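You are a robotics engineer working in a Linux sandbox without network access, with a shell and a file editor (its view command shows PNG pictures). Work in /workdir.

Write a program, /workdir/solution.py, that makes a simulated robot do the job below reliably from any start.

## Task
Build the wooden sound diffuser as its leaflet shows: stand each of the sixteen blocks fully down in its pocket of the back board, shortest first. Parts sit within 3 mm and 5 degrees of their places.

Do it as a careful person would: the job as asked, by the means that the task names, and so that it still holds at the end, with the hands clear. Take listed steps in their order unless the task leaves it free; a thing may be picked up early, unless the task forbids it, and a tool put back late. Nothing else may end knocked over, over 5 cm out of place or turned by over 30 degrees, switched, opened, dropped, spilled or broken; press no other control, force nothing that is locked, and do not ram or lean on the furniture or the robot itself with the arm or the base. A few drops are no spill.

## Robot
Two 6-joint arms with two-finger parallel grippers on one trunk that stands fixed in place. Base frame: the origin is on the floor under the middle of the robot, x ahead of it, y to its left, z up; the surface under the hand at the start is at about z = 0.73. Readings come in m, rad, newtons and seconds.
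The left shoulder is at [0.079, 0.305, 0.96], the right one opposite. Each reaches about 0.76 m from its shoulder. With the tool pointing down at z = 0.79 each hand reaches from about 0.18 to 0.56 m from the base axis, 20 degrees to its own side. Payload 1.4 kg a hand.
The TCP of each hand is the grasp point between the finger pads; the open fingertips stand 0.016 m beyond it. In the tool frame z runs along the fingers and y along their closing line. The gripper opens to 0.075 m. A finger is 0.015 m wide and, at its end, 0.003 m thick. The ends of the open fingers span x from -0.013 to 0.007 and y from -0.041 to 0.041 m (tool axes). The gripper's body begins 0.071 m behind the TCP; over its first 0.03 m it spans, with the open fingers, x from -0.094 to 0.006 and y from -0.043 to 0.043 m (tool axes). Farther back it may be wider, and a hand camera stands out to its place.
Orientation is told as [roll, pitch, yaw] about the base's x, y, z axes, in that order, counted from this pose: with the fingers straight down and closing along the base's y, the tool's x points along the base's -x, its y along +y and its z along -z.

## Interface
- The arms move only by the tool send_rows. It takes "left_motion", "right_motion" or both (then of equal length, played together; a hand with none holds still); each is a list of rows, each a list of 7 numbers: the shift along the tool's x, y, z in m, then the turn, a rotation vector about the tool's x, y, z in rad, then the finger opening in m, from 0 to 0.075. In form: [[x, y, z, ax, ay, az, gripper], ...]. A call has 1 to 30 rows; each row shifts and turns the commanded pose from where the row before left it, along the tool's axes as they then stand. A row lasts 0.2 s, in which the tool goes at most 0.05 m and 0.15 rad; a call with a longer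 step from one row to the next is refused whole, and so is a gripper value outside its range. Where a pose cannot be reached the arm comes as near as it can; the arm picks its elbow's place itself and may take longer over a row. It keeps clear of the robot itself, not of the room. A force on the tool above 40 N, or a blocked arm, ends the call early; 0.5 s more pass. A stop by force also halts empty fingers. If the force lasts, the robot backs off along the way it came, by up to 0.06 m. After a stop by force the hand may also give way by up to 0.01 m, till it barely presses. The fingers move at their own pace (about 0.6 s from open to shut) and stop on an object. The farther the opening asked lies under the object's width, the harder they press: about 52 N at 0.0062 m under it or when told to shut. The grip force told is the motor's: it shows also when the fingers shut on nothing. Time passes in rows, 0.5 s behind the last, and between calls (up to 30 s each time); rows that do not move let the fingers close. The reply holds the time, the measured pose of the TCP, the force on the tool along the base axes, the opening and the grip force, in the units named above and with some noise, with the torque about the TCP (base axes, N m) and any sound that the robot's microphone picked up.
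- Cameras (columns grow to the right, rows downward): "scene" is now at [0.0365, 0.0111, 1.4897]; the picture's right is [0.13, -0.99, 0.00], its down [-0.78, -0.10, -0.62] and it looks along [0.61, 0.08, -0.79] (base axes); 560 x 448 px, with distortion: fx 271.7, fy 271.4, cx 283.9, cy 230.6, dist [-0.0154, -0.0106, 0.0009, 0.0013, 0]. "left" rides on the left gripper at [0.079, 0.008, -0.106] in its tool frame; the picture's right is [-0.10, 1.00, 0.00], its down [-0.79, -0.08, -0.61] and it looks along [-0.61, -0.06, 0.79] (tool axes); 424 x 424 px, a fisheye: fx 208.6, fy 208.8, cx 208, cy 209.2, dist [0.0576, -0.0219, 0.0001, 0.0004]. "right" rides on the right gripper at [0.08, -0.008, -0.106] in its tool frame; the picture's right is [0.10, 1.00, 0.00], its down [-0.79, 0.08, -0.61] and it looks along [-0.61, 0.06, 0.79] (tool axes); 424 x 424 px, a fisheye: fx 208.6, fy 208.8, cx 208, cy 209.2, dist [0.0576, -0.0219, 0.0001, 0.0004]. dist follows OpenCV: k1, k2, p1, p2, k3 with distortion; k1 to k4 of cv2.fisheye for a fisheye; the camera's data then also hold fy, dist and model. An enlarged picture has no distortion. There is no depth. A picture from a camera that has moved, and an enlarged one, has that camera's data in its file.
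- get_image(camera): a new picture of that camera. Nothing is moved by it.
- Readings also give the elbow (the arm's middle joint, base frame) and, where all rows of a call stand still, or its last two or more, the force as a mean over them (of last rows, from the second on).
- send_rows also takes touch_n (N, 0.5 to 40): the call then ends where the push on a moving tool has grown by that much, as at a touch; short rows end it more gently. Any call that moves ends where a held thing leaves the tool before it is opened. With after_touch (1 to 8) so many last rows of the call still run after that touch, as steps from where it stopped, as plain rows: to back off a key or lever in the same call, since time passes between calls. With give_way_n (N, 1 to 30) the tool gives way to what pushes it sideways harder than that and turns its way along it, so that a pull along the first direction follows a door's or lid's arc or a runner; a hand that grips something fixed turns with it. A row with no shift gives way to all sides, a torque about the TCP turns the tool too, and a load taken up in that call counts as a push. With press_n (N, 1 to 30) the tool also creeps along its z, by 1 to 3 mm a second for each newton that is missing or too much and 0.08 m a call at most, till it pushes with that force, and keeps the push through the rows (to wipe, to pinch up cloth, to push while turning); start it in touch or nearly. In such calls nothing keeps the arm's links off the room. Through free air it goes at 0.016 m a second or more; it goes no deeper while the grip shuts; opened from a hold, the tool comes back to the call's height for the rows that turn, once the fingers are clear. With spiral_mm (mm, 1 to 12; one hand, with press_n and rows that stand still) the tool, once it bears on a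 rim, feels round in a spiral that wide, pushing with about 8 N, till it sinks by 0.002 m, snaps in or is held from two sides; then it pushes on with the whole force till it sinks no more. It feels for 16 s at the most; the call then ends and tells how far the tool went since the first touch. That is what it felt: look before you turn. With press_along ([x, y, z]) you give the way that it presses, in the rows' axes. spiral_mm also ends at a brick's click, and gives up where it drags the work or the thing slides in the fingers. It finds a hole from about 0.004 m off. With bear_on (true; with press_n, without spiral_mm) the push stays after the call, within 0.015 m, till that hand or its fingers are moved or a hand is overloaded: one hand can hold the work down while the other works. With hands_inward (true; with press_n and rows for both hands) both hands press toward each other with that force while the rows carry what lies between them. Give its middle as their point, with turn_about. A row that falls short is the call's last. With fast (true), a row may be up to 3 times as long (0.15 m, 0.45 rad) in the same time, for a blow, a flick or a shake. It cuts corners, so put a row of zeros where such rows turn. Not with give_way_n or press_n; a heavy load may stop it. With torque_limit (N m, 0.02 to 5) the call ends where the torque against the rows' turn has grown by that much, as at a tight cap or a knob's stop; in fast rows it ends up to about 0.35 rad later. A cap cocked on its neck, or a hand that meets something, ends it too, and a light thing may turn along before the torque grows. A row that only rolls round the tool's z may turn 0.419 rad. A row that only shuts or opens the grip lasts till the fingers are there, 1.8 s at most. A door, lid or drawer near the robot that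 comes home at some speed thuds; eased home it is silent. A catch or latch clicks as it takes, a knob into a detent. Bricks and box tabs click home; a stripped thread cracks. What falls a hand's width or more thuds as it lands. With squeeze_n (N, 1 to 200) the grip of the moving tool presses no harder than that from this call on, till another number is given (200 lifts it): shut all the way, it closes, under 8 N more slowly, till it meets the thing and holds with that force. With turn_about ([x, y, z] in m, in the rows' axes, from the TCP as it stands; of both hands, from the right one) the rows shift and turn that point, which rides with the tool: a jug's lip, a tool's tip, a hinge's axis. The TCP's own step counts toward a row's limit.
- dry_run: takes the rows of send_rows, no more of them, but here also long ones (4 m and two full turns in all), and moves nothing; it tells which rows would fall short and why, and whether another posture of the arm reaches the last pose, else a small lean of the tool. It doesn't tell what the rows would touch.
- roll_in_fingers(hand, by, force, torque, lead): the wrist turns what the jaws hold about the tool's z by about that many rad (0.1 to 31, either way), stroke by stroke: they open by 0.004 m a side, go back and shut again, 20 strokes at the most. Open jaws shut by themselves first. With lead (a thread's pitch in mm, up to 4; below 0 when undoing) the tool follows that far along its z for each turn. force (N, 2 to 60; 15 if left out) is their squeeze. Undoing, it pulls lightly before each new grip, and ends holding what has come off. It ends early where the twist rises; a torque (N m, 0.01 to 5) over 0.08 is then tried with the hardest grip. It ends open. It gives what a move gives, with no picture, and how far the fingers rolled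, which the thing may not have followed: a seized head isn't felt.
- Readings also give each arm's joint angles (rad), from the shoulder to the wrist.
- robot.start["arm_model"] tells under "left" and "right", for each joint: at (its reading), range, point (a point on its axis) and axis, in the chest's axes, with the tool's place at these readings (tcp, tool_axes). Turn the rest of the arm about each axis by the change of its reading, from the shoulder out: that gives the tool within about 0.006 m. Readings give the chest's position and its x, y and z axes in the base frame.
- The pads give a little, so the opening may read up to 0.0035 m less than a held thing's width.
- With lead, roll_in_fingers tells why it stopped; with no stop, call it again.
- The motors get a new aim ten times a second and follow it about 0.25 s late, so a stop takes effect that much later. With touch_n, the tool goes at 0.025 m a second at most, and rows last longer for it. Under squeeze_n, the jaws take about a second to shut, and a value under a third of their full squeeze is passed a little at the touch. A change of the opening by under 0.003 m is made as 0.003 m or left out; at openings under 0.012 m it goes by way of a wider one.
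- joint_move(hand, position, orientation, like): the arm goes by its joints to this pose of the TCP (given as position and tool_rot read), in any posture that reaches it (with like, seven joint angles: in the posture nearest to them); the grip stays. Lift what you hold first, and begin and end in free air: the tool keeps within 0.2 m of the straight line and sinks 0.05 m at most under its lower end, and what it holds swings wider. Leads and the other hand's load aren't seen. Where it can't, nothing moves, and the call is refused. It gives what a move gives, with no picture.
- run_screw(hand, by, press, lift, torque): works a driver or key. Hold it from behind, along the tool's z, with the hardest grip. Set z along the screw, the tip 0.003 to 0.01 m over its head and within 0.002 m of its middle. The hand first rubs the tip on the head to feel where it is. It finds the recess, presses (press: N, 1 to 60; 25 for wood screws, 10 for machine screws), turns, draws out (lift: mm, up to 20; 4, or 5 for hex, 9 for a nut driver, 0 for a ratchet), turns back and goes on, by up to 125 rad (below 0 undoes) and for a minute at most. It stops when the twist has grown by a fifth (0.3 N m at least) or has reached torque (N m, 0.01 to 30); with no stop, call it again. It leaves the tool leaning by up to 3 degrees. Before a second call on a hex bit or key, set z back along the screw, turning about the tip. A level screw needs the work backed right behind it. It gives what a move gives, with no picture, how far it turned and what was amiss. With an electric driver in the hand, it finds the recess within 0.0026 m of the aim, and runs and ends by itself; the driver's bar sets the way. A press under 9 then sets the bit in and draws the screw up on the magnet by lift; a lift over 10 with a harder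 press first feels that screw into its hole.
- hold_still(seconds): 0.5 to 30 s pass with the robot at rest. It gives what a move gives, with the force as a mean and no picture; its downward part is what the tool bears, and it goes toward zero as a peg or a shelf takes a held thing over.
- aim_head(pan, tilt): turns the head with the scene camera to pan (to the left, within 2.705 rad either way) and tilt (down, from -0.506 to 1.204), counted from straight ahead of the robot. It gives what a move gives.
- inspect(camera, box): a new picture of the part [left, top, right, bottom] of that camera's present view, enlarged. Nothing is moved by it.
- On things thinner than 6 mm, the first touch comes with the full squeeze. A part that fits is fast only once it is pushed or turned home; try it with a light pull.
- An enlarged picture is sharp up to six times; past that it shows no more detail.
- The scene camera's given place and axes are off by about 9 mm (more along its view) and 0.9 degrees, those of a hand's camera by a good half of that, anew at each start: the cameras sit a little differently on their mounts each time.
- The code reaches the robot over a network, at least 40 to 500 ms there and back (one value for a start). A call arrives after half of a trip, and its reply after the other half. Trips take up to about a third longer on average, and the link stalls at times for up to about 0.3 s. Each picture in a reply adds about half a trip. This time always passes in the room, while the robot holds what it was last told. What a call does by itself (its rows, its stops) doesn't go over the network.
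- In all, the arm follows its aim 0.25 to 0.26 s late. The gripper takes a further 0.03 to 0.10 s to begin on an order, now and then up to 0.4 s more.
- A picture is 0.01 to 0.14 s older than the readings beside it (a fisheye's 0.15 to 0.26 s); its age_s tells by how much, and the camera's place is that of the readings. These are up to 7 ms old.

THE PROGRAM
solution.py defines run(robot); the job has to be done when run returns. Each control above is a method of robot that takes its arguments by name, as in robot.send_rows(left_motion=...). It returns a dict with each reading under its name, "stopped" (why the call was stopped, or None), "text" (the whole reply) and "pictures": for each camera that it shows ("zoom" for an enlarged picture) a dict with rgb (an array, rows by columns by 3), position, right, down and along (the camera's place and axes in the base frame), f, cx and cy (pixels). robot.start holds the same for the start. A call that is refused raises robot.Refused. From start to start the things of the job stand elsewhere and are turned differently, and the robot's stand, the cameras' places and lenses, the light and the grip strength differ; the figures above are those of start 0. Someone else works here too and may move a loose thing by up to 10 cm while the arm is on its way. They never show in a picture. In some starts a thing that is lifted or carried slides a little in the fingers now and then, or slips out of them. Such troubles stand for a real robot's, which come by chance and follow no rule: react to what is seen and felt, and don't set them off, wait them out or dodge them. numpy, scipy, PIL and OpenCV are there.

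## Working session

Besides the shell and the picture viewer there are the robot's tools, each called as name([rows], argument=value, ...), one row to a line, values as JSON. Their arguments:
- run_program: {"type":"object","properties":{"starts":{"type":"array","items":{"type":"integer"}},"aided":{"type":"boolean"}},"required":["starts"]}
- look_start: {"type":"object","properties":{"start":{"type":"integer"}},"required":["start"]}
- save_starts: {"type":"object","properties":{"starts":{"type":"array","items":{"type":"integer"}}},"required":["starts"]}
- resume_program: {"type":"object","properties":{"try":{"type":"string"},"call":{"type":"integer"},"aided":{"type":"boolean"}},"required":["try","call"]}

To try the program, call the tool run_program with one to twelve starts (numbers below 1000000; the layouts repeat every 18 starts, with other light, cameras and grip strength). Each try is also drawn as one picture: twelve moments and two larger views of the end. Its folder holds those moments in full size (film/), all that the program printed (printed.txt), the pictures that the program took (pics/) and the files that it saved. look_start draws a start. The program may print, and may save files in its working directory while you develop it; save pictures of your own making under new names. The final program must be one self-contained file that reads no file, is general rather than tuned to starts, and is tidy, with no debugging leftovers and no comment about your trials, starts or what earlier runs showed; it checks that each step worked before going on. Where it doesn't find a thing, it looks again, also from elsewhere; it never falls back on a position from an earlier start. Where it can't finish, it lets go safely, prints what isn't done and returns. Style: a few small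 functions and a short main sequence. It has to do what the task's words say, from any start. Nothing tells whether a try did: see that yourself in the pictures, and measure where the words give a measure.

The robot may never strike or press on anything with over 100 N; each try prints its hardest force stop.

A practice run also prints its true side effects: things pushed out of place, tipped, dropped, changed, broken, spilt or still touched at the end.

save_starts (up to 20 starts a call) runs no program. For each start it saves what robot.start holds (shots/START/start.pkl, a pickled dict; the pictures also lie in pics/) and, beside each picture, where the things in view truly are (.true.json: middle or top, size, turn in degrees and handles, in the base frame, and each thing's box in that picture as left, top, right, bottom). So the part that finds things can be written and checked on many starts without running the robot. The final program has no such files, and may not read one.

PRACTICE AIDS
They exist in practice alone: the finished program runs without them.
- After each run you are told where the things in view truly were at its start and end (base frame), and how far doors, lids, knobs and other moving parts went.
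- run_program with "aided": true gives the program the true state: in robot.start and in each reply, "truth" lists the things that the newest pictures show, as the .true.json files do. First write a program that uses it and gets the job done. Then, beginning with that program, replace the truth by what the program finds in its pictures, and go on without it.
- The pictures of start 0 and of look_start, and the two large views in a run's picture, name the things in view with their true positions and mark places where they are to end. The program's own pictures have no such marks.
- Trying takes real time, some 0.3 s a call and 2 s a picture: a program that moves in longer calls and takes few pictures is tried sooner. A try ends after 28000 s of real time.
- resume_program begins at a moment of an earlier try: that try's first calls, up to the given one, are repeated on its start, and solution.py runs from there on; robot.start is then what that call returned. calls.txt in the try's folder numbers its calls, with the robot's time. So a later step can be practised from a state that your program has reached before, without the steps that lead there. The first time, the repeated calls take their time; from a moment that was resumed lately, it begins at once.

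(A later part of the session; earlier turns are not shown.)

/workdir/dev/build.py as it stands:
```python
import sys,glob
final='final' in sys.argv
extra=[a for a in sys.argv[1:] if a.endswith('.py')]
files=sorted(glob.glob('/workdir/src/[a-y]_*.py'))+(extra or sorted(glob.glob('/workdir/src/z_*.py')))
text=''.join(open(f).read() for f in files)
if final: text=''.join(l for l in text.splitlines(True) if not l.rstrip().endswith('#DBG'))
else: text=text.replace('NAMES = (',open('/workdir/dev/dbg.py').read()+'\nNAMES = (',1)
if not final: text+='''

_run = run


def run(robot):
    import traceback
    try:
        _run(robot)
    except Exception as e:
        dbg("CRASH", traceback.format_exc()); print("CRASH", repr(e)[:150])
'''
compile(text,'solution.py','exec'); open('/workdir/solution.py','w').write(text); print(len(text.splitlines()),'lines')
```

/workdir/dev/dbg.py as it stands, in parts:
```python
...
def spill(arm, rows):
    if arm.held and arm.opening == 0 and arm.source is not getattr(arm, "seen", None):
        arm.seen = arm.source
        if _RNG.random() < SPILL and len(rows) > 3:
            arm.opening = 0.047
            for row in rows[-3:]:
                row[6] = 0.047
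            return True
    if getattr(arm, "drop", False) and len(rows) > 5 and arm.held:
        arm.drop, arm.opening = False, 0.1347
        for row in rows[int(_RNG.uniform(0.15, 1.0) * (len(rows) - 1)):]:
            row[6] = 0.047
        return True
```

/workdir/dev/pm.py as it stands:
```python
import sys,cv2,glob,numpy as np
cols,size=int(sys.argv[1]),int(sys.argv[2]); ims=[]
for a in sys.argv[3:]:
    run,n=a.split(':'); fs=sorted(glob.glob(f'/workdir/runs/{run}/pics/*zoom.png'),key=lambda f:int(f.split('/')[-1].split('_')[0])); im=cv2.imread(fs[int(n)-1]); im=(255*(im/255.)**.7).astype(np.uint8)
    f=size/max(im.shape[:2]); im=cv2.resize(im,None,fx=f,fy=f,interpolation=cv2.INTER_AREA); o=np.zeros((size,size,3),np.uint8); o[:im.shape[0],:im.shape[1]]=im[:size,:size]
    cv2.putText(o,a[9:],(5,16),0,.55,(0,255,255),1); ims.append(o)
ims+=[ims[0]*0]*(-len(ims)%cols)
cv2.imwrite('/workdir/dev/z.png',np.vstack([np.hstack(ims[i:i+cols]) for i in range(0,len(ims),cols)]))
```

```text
truly, at the start (base frame, m): pale diffuser block middle [0.306, -0.293, 0.745], turned 172.0 degrees; pale diffuser block middle [0.424, 0.131, 0.745], turned -91.0 degrees; pale diffuser block middle [0.361, 0.184, 0.745], turned 167.0 degrees; pale diffuser block middle [0.591, 0.17, 0.745], turned -163.0 degrees; orange diffuser block middle [0.522, 0.156, 0.755], turned -29.0 degrees; orange diffuser block middle [0.61, -0.336, 0.755], turned -90.0 degrees; orange diffuser block middle [0.505, -0.304, 0.755], turned -14.0 degrees; orange diffuser block middle [0.592, -0.007, 0.755], turned -90.0 degrees; teal diffuser block middle [0.432, 0.199, 0.765], turned 21.0 degrees; teal diffuser block middle [0.585, -0.075, 0.765], turned 164.0 degrees; teal diffuser block middle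 [0.562, -0.161, 0.765], turned -102.0 degrees; teal diffuser block middle [0.586, 0.083, 0.765], turned -66.0 degrees; dark diffuser block middle [0.377, -0.207, 0.775], turned 116.0 degrees; dark diffuser block middle [0.287, 0.118, 0.775], turned 155.0 degrees; dark diffuser block middle [0.356, 0.113, 0.775], turned -86.0 degrees; dark diffuser block middle [0.491, -0.209, 0.775], turned -91.0 degrees
truly, at the end (base frame, m): pale diffuser block middle [0.487, -0.115, 0.76], turned 0.0 degrees; pale diffuser block middle [0.442, 0.02, 0.76], turned -90.0 degrees; pale diffuser block middle [0.353, -0.07, 0.76], turned 0.0 degrees; pale diffuser block middle [0.398, -0.025, 0.76], turned -90.0 degrees; orange diffuser block middle [0.353, 0.02, 0.77], turned 0.0 degrees; orange diffuser block middle [0.61, -0.336, 0.755], turned -90.0 degrees; orange diffuser block middle [0.443, -0.114, 0.77], turned -90.0 degrees; orange diffuser block middle [0.592, -0.003, 0.755], turned -91.0 degrees; teal diffuser block middle [0.383, 0.18, 0.75], turned -159.0 degrees; teal diffuser block middle [0.586, -0.051, 0.75], turned 93.0 degrees; teal diffuser block middle [0.562, -0.161, 0.765], turned -102.0 degrees; teal diffuser block middle [0.586, 0.083, 0.765], turned -66.0 degrees; dark diffuser block middle [0.377, -0.207, 0.775], turned 116.0 degrees; dark diffuser block middle [0.287, 0.118, 0.775], turned 155.0 degrees; dark diffuser block middle [0.356, 0.113, 0.775], turned -86.0 degrees; dark diffuser block middle [0.491, -0.209, 0.775], turned -91.0 degrees
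.075.
Trying anew: 0.1347 is not a number from 0 to 0.075.
Trying anew: 0.1347 is not a number from 0 to 0.075.
Trying anew: 0.1347 is not a number from 0 to 0.075.
Trying anew: 0.1347 is not a number from 0 to 0.075.
Trying anew: 0.1347 is not a number from 0 to 0.075.
Trying anew: 0.1347 is not a number from 0 to 0.075.
Trying anew: 0.1347 is not a number from 0 to 0.075.
Trying anew: 0.1347 is not a number from 0 to 0.075.
Trying anew: 0.1347 is not a number from 0 to 0.075.
Trying anew: 0.1347 is not a number from 0 to 0.075.
Trying anew: 0.1347 is not a number from 0 to 0.075.
Trying anew: 0.1347 is not a number from 0 to 0.075.
Trying anew: 0.1347 is not a number from 0 to 0.075.
Trying anew: 0.1347 is not a number from 0 to 0.075.
Trying anew: 0.1347 is not a number from 0 to 0.075.
Trying anew: 0.1347 is not a number from 0 to 0.075.
Trying anew: 0.1347 is not a number from 0 to 0.075.
Trying anew: 0.1347 is not a number from 0 to 0.075.
Trying anew: 0.1347 is not a number from 0 to 0.075.
Trying anew: 0.1347 is not a number from 0 to 0.075.
Trying anew: 0.1347 is not a number from 0 to 0.075.
Trying anew: 0.1347 is not a number from 0 to 0.075.
Trying anew: 0.1347 is not a number from 0 to 0.075.
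Trying anew: 0.1347 is not a number from 0 to 0.075.
Trying anew: 0.1347 is not a number from 0 to 0.075.
Trying anew: 0.1347 is not a number from 0 to 0.075.
Trying anew: 0.1347 is not a number from 0 to 0.075.
Trying anew: 0.1347 is not a number from 0 to 0.075.
Trying anew: 0.1347 is not a number from 0 to 0.075.
Trying anew: 0.1347 is not a number from 0 to 0.075.
Trying anew: 0.1347 is not a number from 0 to 0.075.
Trying anew: 0.1347 is not a number from 0 to 0.075.
Trying anew: 0.1347 is not a number from 0 to 0.075.
Trying anew: 0.1347 is not a number from 0 to 0.075.
Trying anew: 0.1347 is not a number from 0 to 0.075.
Trying anew: 0.1347 is not a number from 0 to 0.075.
Trying anew: 0.1347 is not a number from 0 to 0.075.
Trying anew: 0.1347 is not a number from 0 to 0.075.
Trying anew: 0.1347 is not a number from 0 to 0.075.
Trying anew: 0.1347 is not a number from 0 to 0.075.
Trying anew: 0.1347 is not a number from 0 to 0.075.
Trying anew: 0.1347 is not a number from 0 to 0.075.
Trying anew: 0.1347 is not a number from 0 to 0.075.
Trying anew: 0.1347 is not a number from 0 to 0.075.
Trying anew: 0.1347 is not a number from 0 to 0.075.
Trying anew: 0.1347 is not a number from 0 to 0.075.
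Not done: pockets still empty: orange 2, teal 4, dark 4
```

```bash
cd /workdir/dev; sed -i 's/False, 0.1347/False, 0.047/' dbg.py; grep -n "0\.13\|0\.047" dbg.py; python build.py
```

```text
3:VERBOSE, SPILL = False, 0.13
45:            arm.opening = 0.047
47:                row[6] = 0.047
50:        arm.drop, arm.opening = False, 0.047
52:            row[6] = 0.047
1763 lines
```

run_program(starts=[692,631,632,633,636,639])

```text
start 692: the program ran to its end; ended at 2488 s after 1267 calls; force stops 0; side effects: wd teal1 on the floor; picture: runs/053_start692/film.png
truly, at the start (base frame, m): pale diffuser block middle [0.585, 0.03, 0.745], turned -11.0 degrees; pale diffuser block middle [0.43, 0.215, 0.745], turned -21.0 degrees; pale diffuser block middle [0.331, 0.118, 0.745], turned -131.0 degrees; pale diffuser block middle [0.577, -0.273, 0.745], turned -105.0 degrees; orange diffuser block middle [0.496, 0.128, 0.755], turned -55.0 degrees; orange diffuser block middle [0.591, -0.133, 0.755], turned -3.0 degrees; orange diffuser block middle [0.322, -0.205, 0.755], turned 178.0 degrees; orange diffuser block middle [0.564, -0.053, 0.755], turned -1.0 degrees; teal diffuser block middle [0.659, 0.221, 0.765], turned -128.0 degrees; teal diffuser block middle [0.29, -0.368, 0.765], turned 36.0 degrees; teal diffuser block middle [0.306, -0.299, 0.765], turned 113.0 degrees; teal diffuser block middle [0.602, 0.093, 0.765], turned -90.0 degrees; dark diffuser block middle [0.504, -0.269, 0.775], turned -141.0 degrees; dark diffuser block middle [0.405, 0.152, 0.775], turned -92.0 degrees; dark diffuser block middle [0.342, 0.201, 0.775], turned -13.0 degrees; dark diffuser block middle [0.596, 0.152, 0.775], turned -98.0 degrees
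truly, at the end (base frame, m): pale diffuser block middle [0.353, -0.07, 0.76], turned -89.0 degrees; pale diffuser block middle [0.442, 0.02, 0.76], turned -90.0 degrees; pale diffuser block middle [0.398, -0.025, 0.76], turned -90.0 degrees; pale diffuser block middle [0.488, -0.114, 0.76], turned -90.0 degrees; orange diffuser block middle [0.353, 0.019, 0.77], turned -90.0 degrees; orange diffuser block middle [0.398, -0.07, 0.77], turned 90.0 degrees; orange diffuser block middle [0.443, -0.115, 0.77], turned 90.0 degrees; orange diffuser block middle [0.488, -0.025, 0.77], turned 0.0 degrees; teal diffuser block middle [0.354, -0.115, 0.78], turned -180.0 degrees; teal diffuser block middle [0.443, -0.025, 0.78], turned 180.0 degrees; teal diffuser block middle [0.398, 0.02, 0.78], turned -90.0 degrees; dark diffuser block middle [0.411, -0.302, 0.775], turned 180.0 degrees; dark diffuser block middle [0.405, 0.152, 0.775], turned -92.0 degrees; dark diffuser block middle [0.342, 0.201, 0.775], turned -13.0 degrees; dark diffuser block middle [0.588, 0.154, 0.775], turned -98.0 degrees; shield can middle [0.323, -0.427, 0.76], turned -90.0 degrees
Trying anew: the fingers do not hold the block.
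Trying anew: test drop.
Trying anew: test drop.
Trying anew: test drop.
Trying anew: test drop.
Trying anew: test drop.
Not done: pockets still empty: teal 1, dark 4

start 631: the program ran to its end; ended at 1203 s after 721 calls; force stops 0; side effects: none; picture: runs/053_start631/film.png
truly, at the start (base frame, m): pale diffuser block middle [0.568, -0.334, 0.745], turned 166.0 degrees; pale diffuser block middle [0.431, 0.109, 0.745], turned -92.0 degrees; pale diffuser block middle [0.412, 0.19, 0.745], turned 89.0 degrees; pale diffuser block middle [0.594, -0.21, 0.745], turned -98.0 degrees; orange diffuser block middle [0.592, 0.147, 0.755], turned -146.0 degrees; orange diffuser block middle [0.304, -0.29, 0.755], turned -137.0 degrees; orange diffuser block middle [0.519, -0.205, 0.755], turned 3.0 degrees; orange diffuser block middle [0.588, 0.033, 0.755], turned -59.0 degrees; teal diffuser block middle [0.456, -0.235, 0.765], turned -161.0 degrees; teal diffuser block middle [0.379, -0.21, 0.765], turned 20.0 degrees; teal diffuser block middle [0.293, -0.212, 0.765], turned -73.0 degrees; teal diffuser block middle [0.302, 0.122, 0.765], turned 1.0 degrees; dark diffuser block middle [0.422, -0.32, 0.775], turned 14.0 degrees; dark diffuser block middle [0.362, 0.126, 0.775], turned 78.0 degrees; dark diffuser block middle [0.493, 0.133, 0.775], turned 8.0 degrees; dark diffuser block middle [0.567, -0.086, 0.775], turned -100.0 degrees
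truly, at the end (base frame, m): pale diffuser block middle [0.442, 0.02, 0.76], turned -90.0 degrees; pale diffuser block middle [0.353, -0.069, 0.76], turned 0.0 degrees; pale diffuser block middle [0.398, -0.025, 0.76], turned -90.0 degrees; pale diffuser block middle [0.488, -0.114, 0.76], turned -90.0 degrees; orange diffuser block middle [0.353, 0.02, 0.77], turned 90.0 degrees; orange diffuser block middle [0.443, -0.114, 0.77], turned -90.0 degrees; orange diffuser block middle [0.398, -0.069, 0.77], turned 91.0 degrees; orange diffuser block middle [0.487, -0.024, 0.77], turned -90.0 degrees; teal diffuser block middle [0.442, -0.024, 0.78], turned -180.0 degrees; teal diffuser block middle [0.353, -0.114, 0.78], turned 1.0 degrees; teal diffuser block middle [0.398, 0.02, 0.78], turned 0.0 degrees; teal diffuser block middle [0.488, -0.069, 0.78], turned 1.0 degrees; dark diffuser block middle [0.443, -0.069, 0.79], turned 90.0 degrees; dark diffuser block middle [0.353, -0.025, 0.79], turned 0.0 degrees; dark diffuser block middle [0.488, 0.02, 0.79], turned 0.0 degrees; dark diffuser block middle [0.398, -0.114, 0.79], turned -90.0 degrees
Trying anew: test drop.
Trying anew: test drop.
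Trying anew: test drop.
All sixteen blocks are in their pockets.

start 632: the program ran to its end; ended at 1723 s after 1048 calls; force stops 0; side effects: none; picture: runs/053_start632/film.png
truly, at the start (base frame, m): pale diffuser block middle [0.576, -0.211, 0.745], turned 51.0 degrees; pale diffuser block middle [0.398, 0.113, 0.745], turned 101.0 degrees; pale diffuser block middle [0.587, 0.103, 0.745], turned -160.0 degrees; pale diffuser block middle [0.59, -0.318, 0.745], turned -164.0 degrees; orange diffuser block middle [0.476, 0.185, 0.755], turned -71.0 degrees; orange diffuser block middle [0.462, -0.213, 0.755], turned 164.0 degrees; orange diffuser block middle [0.326, -0.32, 0.755], turned 143.0 degrees; orange diffuser block middle [0.373, 0.205, 0.755], turned 32.0 degrees; teal diffuser block middle [0.581, 0.0, 0.765], turned 51.0 degrees; teal diffuser block middle [0.378, -0.228, 0.765], turned 175.0 degrees; teal diffuser block middle [0.298, -0.247, 0.765], turned -53.0 degrees; teal diffuser block middle [0.503, 0.112, 0.765], turned 3.0 degrees; dark diffuser block middle [0.429, -0.311, 0.775], turned -15.0 degrees; dark diffuser block middle [0.275, 0.12, 0.775], turned -173.0 degrees; dark diffuser block middle [0.266, 0.194, 0.775], turned 179.0 degrees; dark diffuser block middle [0.585, -0.085, 0.775], turned -91.0 degrees
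truly, at the end (base frame, m): pale diffuser block middle [0.488, -0.114, 0.76], turned 0.0 degrees; pale diffuser block middle [0.398, -0.025, 0.76], turned 90.0 degrees; pale diffuser block middle [0.353, -0.07, 0.76], turned 89.0 degrees; pale diffuser block middle [0.442, 0.02, 0.76], turned -180.0 degrees; orange diffuser block middle [0.487, -0.025, 0.77], turned 0.0 degrees; orange diffuser block middle [0.398, -0.069, 0.77], turned -90.0 degrees; orange diffuser block middle [0.443, -0.114, 0.77], turned -180.0 degrees; orange diffuser block middle [0.353, 0.02, 0.77], turned 0.0 degrees; teal diffuser block middle [0.353, -0.114, 0.78], turned 0.0 degrees; teal diffuser block middle [0.442, -0.024, 0.78], turned -180.0 degrees; teal diffuser block middle [0.398, 0.02, 0.78], turned -90.0 degrees; teal diffuser block middle [0.488, -0.069, 0.78], turned 0.0 degrees; dark diffuser block middle [0.443, -0.07, 0.79], turned 0.0 degrees; dark diffuser block middle [0.488, 0.02, 0.79], turned -180.0 degrees; dark diffuser block middle [0.353, -0.025, 0.79], turned 180.0 degrees; dark diffuser block middle [0.398, -0.115, 0.79], turned -90.0 degrees
Trying anew: test drop.
Trying anew: test drop.
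Trying anew: test drop.
Trying anew: test drop.
Trying anew: the arm does not get where it was sent.
Trying anew: test drop.
Trying anew: test drop.
Trying anew: test drop.
All sixteen blocks are in their pockets.

start 633: the program ran to its end; ended at 1774 s after 983 calls; force stops 0; side effects: none; picture: runs/053_start633/film.png
truly, at the start (base frame, m): pale diffuser block middle [0.314, -0.106, 0.745], turned -77.0 degrees; pale diffuser block middle [0.477, 0.15, 0.745], turned -114.0 degrees; pale diffuser block middle [0.387, 0.221, 0.745], turned -116.0 degrees; pale diffuser block middle [0.48, -0.207, 0.745], turned 136.0 degrees; orange diffuser block middle [0.541, 0.267, 0.755], turned 25.0 degrees; orange diffuser block middle [0.622, -0.17, 0.755], turned -32.0 degrees; orange diffuser block middle [0.619, -0.28, 0.755], turned -120.0 degrees; orange diffuser block middle [0.627, 0.041, 0.755], turned -95.0 degrees; teal diffuser block middle [0.544, 0.2, 0.765], turned -96.0 degrees; teal diffuser block middle [0.367, 0.143, 0.765], turned -180.0 degrees; teal diffuser block middle [0.345, -0.219, 0.765], turned -73.0 degrees; teal diffuser block middle [0.632, 0.101, 0.765], turned -1.0 degrees; dark diffuser block middle [0.553, -0.166, 0.775], turned -19.0 degrees; dark diffuser block middle [0.477, 0.222, 0.775], turned -90.0 degrees; dark diffuser block middle [0.615, 0.224, 0.775], turned 66.0 degrees; dark diffuser block middle [0.634, -0.034, 0.775], turned -83.0 degrees
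truly, at the end (base frame, m): pale diffuser block middle [0.403, -0.02, 0.76], turned -90.0 degrees; pale diffuser block middle [0.448, 0.025, 0.76], turned 180.0 degrees; pale diffuser block middle [0.493, 0.07, 0.76], turned -90.0 degrees; pale diffuser block middle [0.538, -0.065, 0.76], turned 90.0 degrees; orange diffuser block middle [0.403, 0.07, 0.77], turned 0.0 degrees; orange diffuser block middle [0.538, 0.026, 0.77], turned 0.0 degrees; orange diffuser block middle [0.493, -0.064, 0.77], turned -90.0 degrees; orange diffuser block middle [0.448, -0.02, 0.77], turned -90.0 degrees; teal diffuser block middle [0.493, 0.025, 0.78], turned -90.0 degrees; teal diffuser block middle [0.448, 0.07, 0.78], turned -90.0 degrees; teal diffuser block middle [0.538, -0.02, 0.78], turned -90.0 degrees; teal diffuser block middle [0.403, -0.065, 0.78], turned -90.0 degrees; dark diffuser block middle [0.448, -0.064, 0.79], turned 1.0 degrees; dark diffuser block middle [0.493, -0.02, 0.79], turned 0.0 degrees; dark diffuser block middle [0.537, 0.07, 0.79], turned 90.0 degrees; dark diffuser block middle [0.403, 0.025, 0.79], turned -180.0 degrees
Trying anew: test drop.
Trying anew: test drop.
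Trying anew: test drop.
Trying anew: the block is no longer where it was.
Trying anew: stopped in row 7 (left hand): the held thing left the tool; the commanded pose is now the measured one.
Trying anew: test drop.
Trying anew: test drop.
All sixteen blocks are in their pockets.

start 636: the program ran to its end; ended at 1685 s after 855 calls; force stops 0; side effects: none; picture: runs/053_start636/film.png
truly, at the start (base frame, m): pale diffuser block middle [0.45, -0.273, 0.745], turned -147.0 degrees; pale diffuser block middle [0.469, 0.2, 0.745], turned -80.0 degrees; pale diffuser block middle [0.283, 0.118, 0.745], turned 66.0 degrees; pale diffuser block middle [0.372, -0.305, 0.745], turned -65.0 degrees; orange diffuser block middle [0.307, 0.186, 0.755], turned 5.0 degrees; orange diffuser block middle [0.358, -0.208, 0.755], turned -90.0 degrees; orange diffuser block middle [0.241, -0.206, 0.755], turned 5.0 degrees; orange diffuser block middle [0.501, 0.12, 0.755], turned -126.0 degrees; teal diffuser block middle [0.537, 0.203, 0.765], turned 98.0 degrees; teal diffuser block middle [0.226, -0.295, 0.765], turned -60.0 degrees; teal diffuser block middle [0.297, -0.277, 0.765], turned 112.0 degrees; teal diffuser block middle [0.52, 0.002, 0.765], turned 22.0 degrees; dark diffuser block middle [0.465, -0.193, 0.775], turned 111.0 degrees; dark diffuser block middle [0.378, 0.193, 0.775], turned 26.0 degrees; dark diffuser block middle [0.428, 0.129, 0.775], turned 171.0 degrees; dark diffuser block middle [0.529, -0.275, 0.775], turned 56.0 degrees
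truly, at the end (base frame, m): pale diffuser block middle [0.304, -0.068, 0.76], turned -90.0 degrees; pale diffuser block middle [0.438, -0.114, 0.76], turned -90.0 degrees; pale diffuser block middle [0.348, -0.024, 0.76], turned 90.0 degrees; pale diffuser block middle [0.394, 0.021, 0.76], turned 0.0 degrees; orange diffuser block middle [0.438, -0.024, 0.77], turned -90.0 degrees; orange diffuser block middle [0.349, -0.068, 0.77], turned -90.0 degrees; orange diffuser block middle [0.393, -0.113, 0.77], turned 90.0 degrees; orange diffuser block middle [0.304, 0.021, 0.77], turned 180.0 degrees; teal diffuser block middle [0.393, -0.024, 0.78], turned 179.0 degrees; teal diffuser block middle [0.349, 0.021, 0.78], turned -90.0 degrees; teal diffuser block middle [0.438, -0.068, 0.78], turned -180.0 degrees; teal diffuser block middle [0.304, -0.113, 0.78], turned 90.0 degrees; dark diffuser block middle [0.394, -0.068, 0.79], turned -90.0 degrees; dark diffuser block middle [0.438, 0.021, 0.79], turned 0.0 degrees; dark diffuser block middle [0.304, -0.024, 0.79], turned 90.0 degrees; dark diffuser block middle [0.349, -0.113, 0.79], turned 90.0 degrees
Trying anew: test drop.
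Trying anew: test drop.
Trying anew: test drop.
Trying anew: test drop.
All sixteen blocks are in their pockets.

start 639: the program ran to its end; ended at 1391 s after 899 calls; force stops 0; side effects: none; picture: runs/053_start639/film.png
truly, at the start (base frame, m): pale diffuser block middle [0.629, -0.182, 0.745], turned 57.0 degrees; pale diffuser block middle [0.425, 0.113, 0.745], turned -79.0 degrees; pale diffuser block middle [0.336, 0.185, 0.745], turned 86.0 degrees; pale diffuser block middle [0.638, -0.107, 0.745], turned 40.0 degrees; orange diffuser block middle [0.318, 0.121, 0.755], turned 52.0 degrees; orange diffuser block middle [0.481, -0.291, 0.755], turned 84.0 degrees; orange diffuser block middle [0.542, -0.217, 0.755], turned -128.0 degrees; orange diffuser block middle [0.614, -0.021, 0.755], turned 3.0 degrees; teal diffuser block middle [0.487, 0.112, 0.765], turned -99.0 degrees; teal diffuser block middle [0.399, -0.216, 0.765], turned -173.0 degrees; teal diffuser block middle [0.4, -0.287, 0.765], turned -49.0 degrees; teal diffuser block middle [0.618, 0.071, 0.765], turned -172.0 degrees; dark diffuser block middle [0.466, -0.204, 0.775], turned -102.0 degrees; dark diffuser block middle [0.535, 0.202, 0.775], turned 13.0 degrees; dark diffuser block middle [0.405, 0.193, 0.775], turned 100.0 degrees; dark diffuser block middle [0.612, -0.305, 0.775], turned 87.0 degrees
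truly, at the end (base frame, m): pale diffuser block middle [0.448, -0.025, 0.76], turned 0.0 degrees; pale diffuser block middle [0.538, -0.114, 0.76], turned 0.0 degrees; pale diffuser block middle [0.403, -0.07, 0.76], turned 90.0 degrees; pale diffuser block middle [0.493, 0.02, 0.76], turned 0.0 degrees; orange diffuser block middle [0.493, -0.115, 0.77], turned 0.0 degrees; orange diffuser block middle [0.403, 0.02, 0.77], turned -90.0 degrees; orange diffuser block middle [0.448, -0.069, 0.77], turned 0.0 degrees; orange diffuser block middle [0.538, -0.024, 0.77], turned 0.0 degrees; teal diffuser block middle [0.448, 0.02, 0.78], turned 0.0 degrees; teal diffuser block middle [0.492, -0.024, 0.78], turned -90.0 degrees; teal diffuser block middle [0.537, -0.069, 0.78], turned 0.0 degrees; teal diffuser block middle [0.403, -0.115, 0.78], turned 90.0 degrees; dark diffuser block middle [0.448, -0.114, 0.79], turned 180.0 degrees; dark diffuser block middle [0.538, 0.02, 0.79], turned 90.0 degrees; dark diffuser block middle [0.403, -0.025, 0.79], turned 0.0 degrees; dark diffuser block middle [0.493, -0.069, 0.79], turned 90.0 degrees
Trying anew: test drop.
Trying anew: test drop.
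Trying anew: test drop.
Trying anew: test drop.
Trying anew: test drop.
All sixteen blocks are in their pockets.
```

```bash
cd /workdir/dev; ./lg 053_start692 | grep -E "MOVE|MISHAP|FOUND|LOST" | cut -c1-110 | tail -22; echo; ./lg 053_start632 | grep -B11 -A2 "does not get" | cut -c1-140
```

```text
1299 p240 MISHAP test drop
1454 p289 MOVE teal left 15 1.6 [0.66 0.22 0.76] lean 40 [0.35 -0.12]
1516 p299 LOST dark [0.34 0.2 0.77]
1516 p299 LOST dark [0.41 0.15 0.77]
1516 p299 LOST dark [0.41 -0.31 0.77]
1516 p299 LOST dark [0.59 0.15 0.77]
1516 p301 FOUND dark [0.59 0.15 0.77] [0. 0. 1.]
1516 p301 FOUND dark [0.41 0.15 0.77] [0. 0. 1.]
1516 p301 FOUND dark [0.41 -0.31 0.77] [0. 0. 1.]
1516 p301 FOUND dark [0.34 0.2 0.77] [0. -0. 1.]
1714 p361 LOST dark [0.59 0.15 0.77]
1714 p361 LOST dark [0.41 0.15 0.77]
1714 p361 LOST dark [0.41 -0.31 0.77]
1714 p361 LOST dark [0.34 0.2 0.77]
1714 p363 FOUND dark [0.41 -0.31 0.77] [0. 0. 1.]
1714 p363 FOUND dark [0.59 0.15 0.77] [-0. 0. 1.]
1714 p363 FOUND dark [0.41 0.15 0.77] [0. 0. 1.]
1714 p363 FOUND dark [0.34 0.2 0.77] [0. 0. 1.]
1909 p422 LOST dark [0.41 -0.31 0.77]
1909 p422 LOST dark [0.59 0.15 0.77]
1909 p422 LOST dark [0.41 0.15 0.77]
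1909 p422 LOST dark [0.34 0.2 0.77]

1010 p219 in [0.8 -0.8 -13.8 -0.6 -0.8 0.3]
1016 p220 look left score 0.81 fix [0.9 -1.1 2.3 0.3 0. -0.1]
1016 p220 confirm 1 ['15:0.87/0.62/0.7']
1016 p220 travel left choice 0 of 1 z [867.74 889.44 929.57 966.65 1000.]
1023 p220 RESET [1.6 -0.5 1.2 0.1 0.5 -0.]
1023 p222 review ['9:0.83/0.62/0.8', '3:0.78/0.47/0.5', '4:0.73/0.38/0.8', '14:0.84/0.69/0.3', '7:0.86/0.78/0.5', '12:0.88/0.69/0.5', '1:0.8
1023 p222 survey 11 5 {} 
1023 p222 MOVE teal left None 5.1 [0.35 0.13 0.75] lean 55 [0.31 -0.27]
1023 p222 travel left choice 0 of 1 z [1001.16 971.66 931.23 881.19 866.81]
1028 p222 MISS [0.01 0.01 -0.02 0.13 0. -0.]
1029 p222 RESET [-0.7 -0.5 -0.5 -0.1 -0.3 0.1]
1029 p222 MISHAP the arm does not get where it was sent
1029 p222 travel left choice 0 of 1 z [869.83 901.13 943.77 977.03 1000.]
1034 p222 RESET [0.8 3.4 0.5 0.1 0.1 0.1]
```

```bash
cd /workdir/dev; ./lg 053_start692 | awk '$1>1255 && $1<1345' | grep -v "look\|review\|fits" | cut -c1-130 | head -16; R=053_start692; python pm.py 4 320 $R:237 $R:240 $R:241 $R:242
```

```text
1258 p233 trim 5 [-0.4 -0.41 1.15]
1260 p233 hover [1.8 1.7 3.3 0.1 -1. -0.1] landed [-0.1 0.5 -2.7] [-2.7]
1263 p233 force [2.2, 0.6, 8.4] j2 -0.11
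1263 p233 PUSHED [-0.5 1.3 -12.6 -0.2 -0.5 0.1]
1263 p234 held kept 1.00 [-0.8 0.4 0.1] slid 1.00 [-0.9 0.5 0.2] pieces 13
1263 p234 in [-0.5 2.1 -12.7 -0.3 -0.5 0.1]
1270 p235 confirm 1 ['8:0.88/0.69/0.3']
1270 p235 travel right choice 0 of 1 z [867.93 894.18 931.63 967.09 1000.]
1278 p235 RESET [1.8 0.9 1.9 -0.1 0.4 -0.]
1278 p237 survey 10 6 {} 
1278 p237 MOVE teal right 2 1.4 [0.29 -0.38 0.77] lean 30 [0.49 -0.08]
1278 p237 travel right choice 0 of 1 z [1001.34 963.61 925.12 887.85 867.61]
1289 p239 trim 1 [0.93 0.56 1.61]
1291 p239 margin 0.016 at grasp [2.1 -1.1 1.2 0.3 0.5 -0.2]
1293 p239 gap 39.5
1296 p240 held kept 0.78 [-0.2 -1.2 -0.1] slid 0.83 [-1.5 -1.3 1.6] pieces 18
```

View /workdir/dev/z.png

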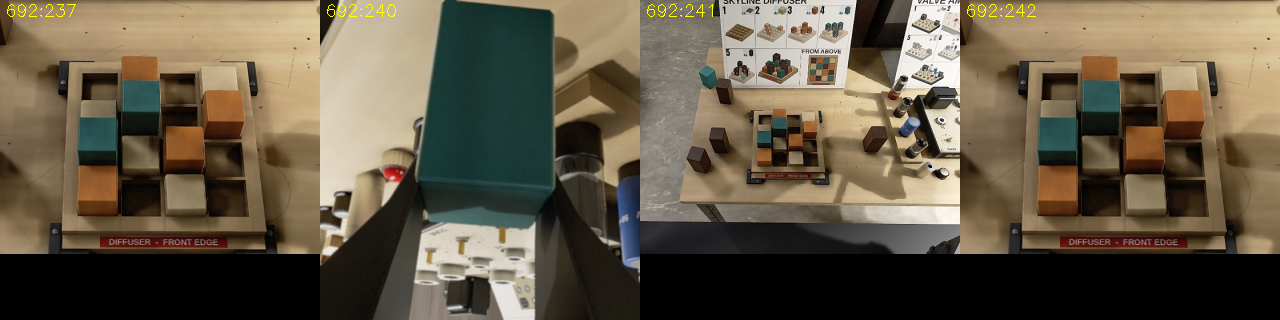

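```bash
cd /workdir && cat dev/build.py && python dev/build.py final && python dev/lint.py; grep -c "DBG\|dbg" solution.py; wc -l solution.py; diff solution.py dev/final_049.py
```

```text
import sys,glob
final='final' in sys.argv
extra=[a for a in sys.argv[1:] if a.endswith('.py')]
files=sorted(glob.glob('/workdir/src/[a-y]_*.py'))+(extra or sorted(glob.glob('/workdir/src/z_*.py')))
text=''.join(open(f).read() for f in files)
if final: text=''.join(l for l in text.splitlines(True) if not l.rstrip().endswith('#DBG'))
else: text=text.replace('NAMES = (',open('/workdir/dev/dbg.py').read()+'\nNAMES = (',1)
if not final: text+='''

_run = run


def run(robot):
    import traceback
    try:
        _run(robot)
    except Exception as e:
        dbg("CRASH", traceback.format_exc()); print("CRASH", repr(e)[:150])
'''
compile(text,'solution.py','exec'); open('/workdir/solution.py','w').write(text); print(len(text.splitlines()),'lines')
1641 lines
undefined set()
unused {None, '_', 'run'}
attrs stored only set()
long []
0
1641 solution.py
489c489
<     steps = 0.0045 * np.arange(-4 - kind, 5 + kind)
---
>     steps = np.linspace(-0.018, 0.018, 9)
669,671c669,670
<         """Where a missing block may be. Only a change in the picture tells one from the leaflet's drawings."""
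<         weight, drawings = (self.change, []) if view is self.wide else (1, [self.leaflet])
<         return suspects(view, kind, area, drawings + self.boxes()[2:] + hiding, self.relief(), weight)
---
>         weight = self.change if view is self.wide else 1
>         return suspects(view, kind, area, self.boxes()[1:] + hiding, self.relief(), weight)
```

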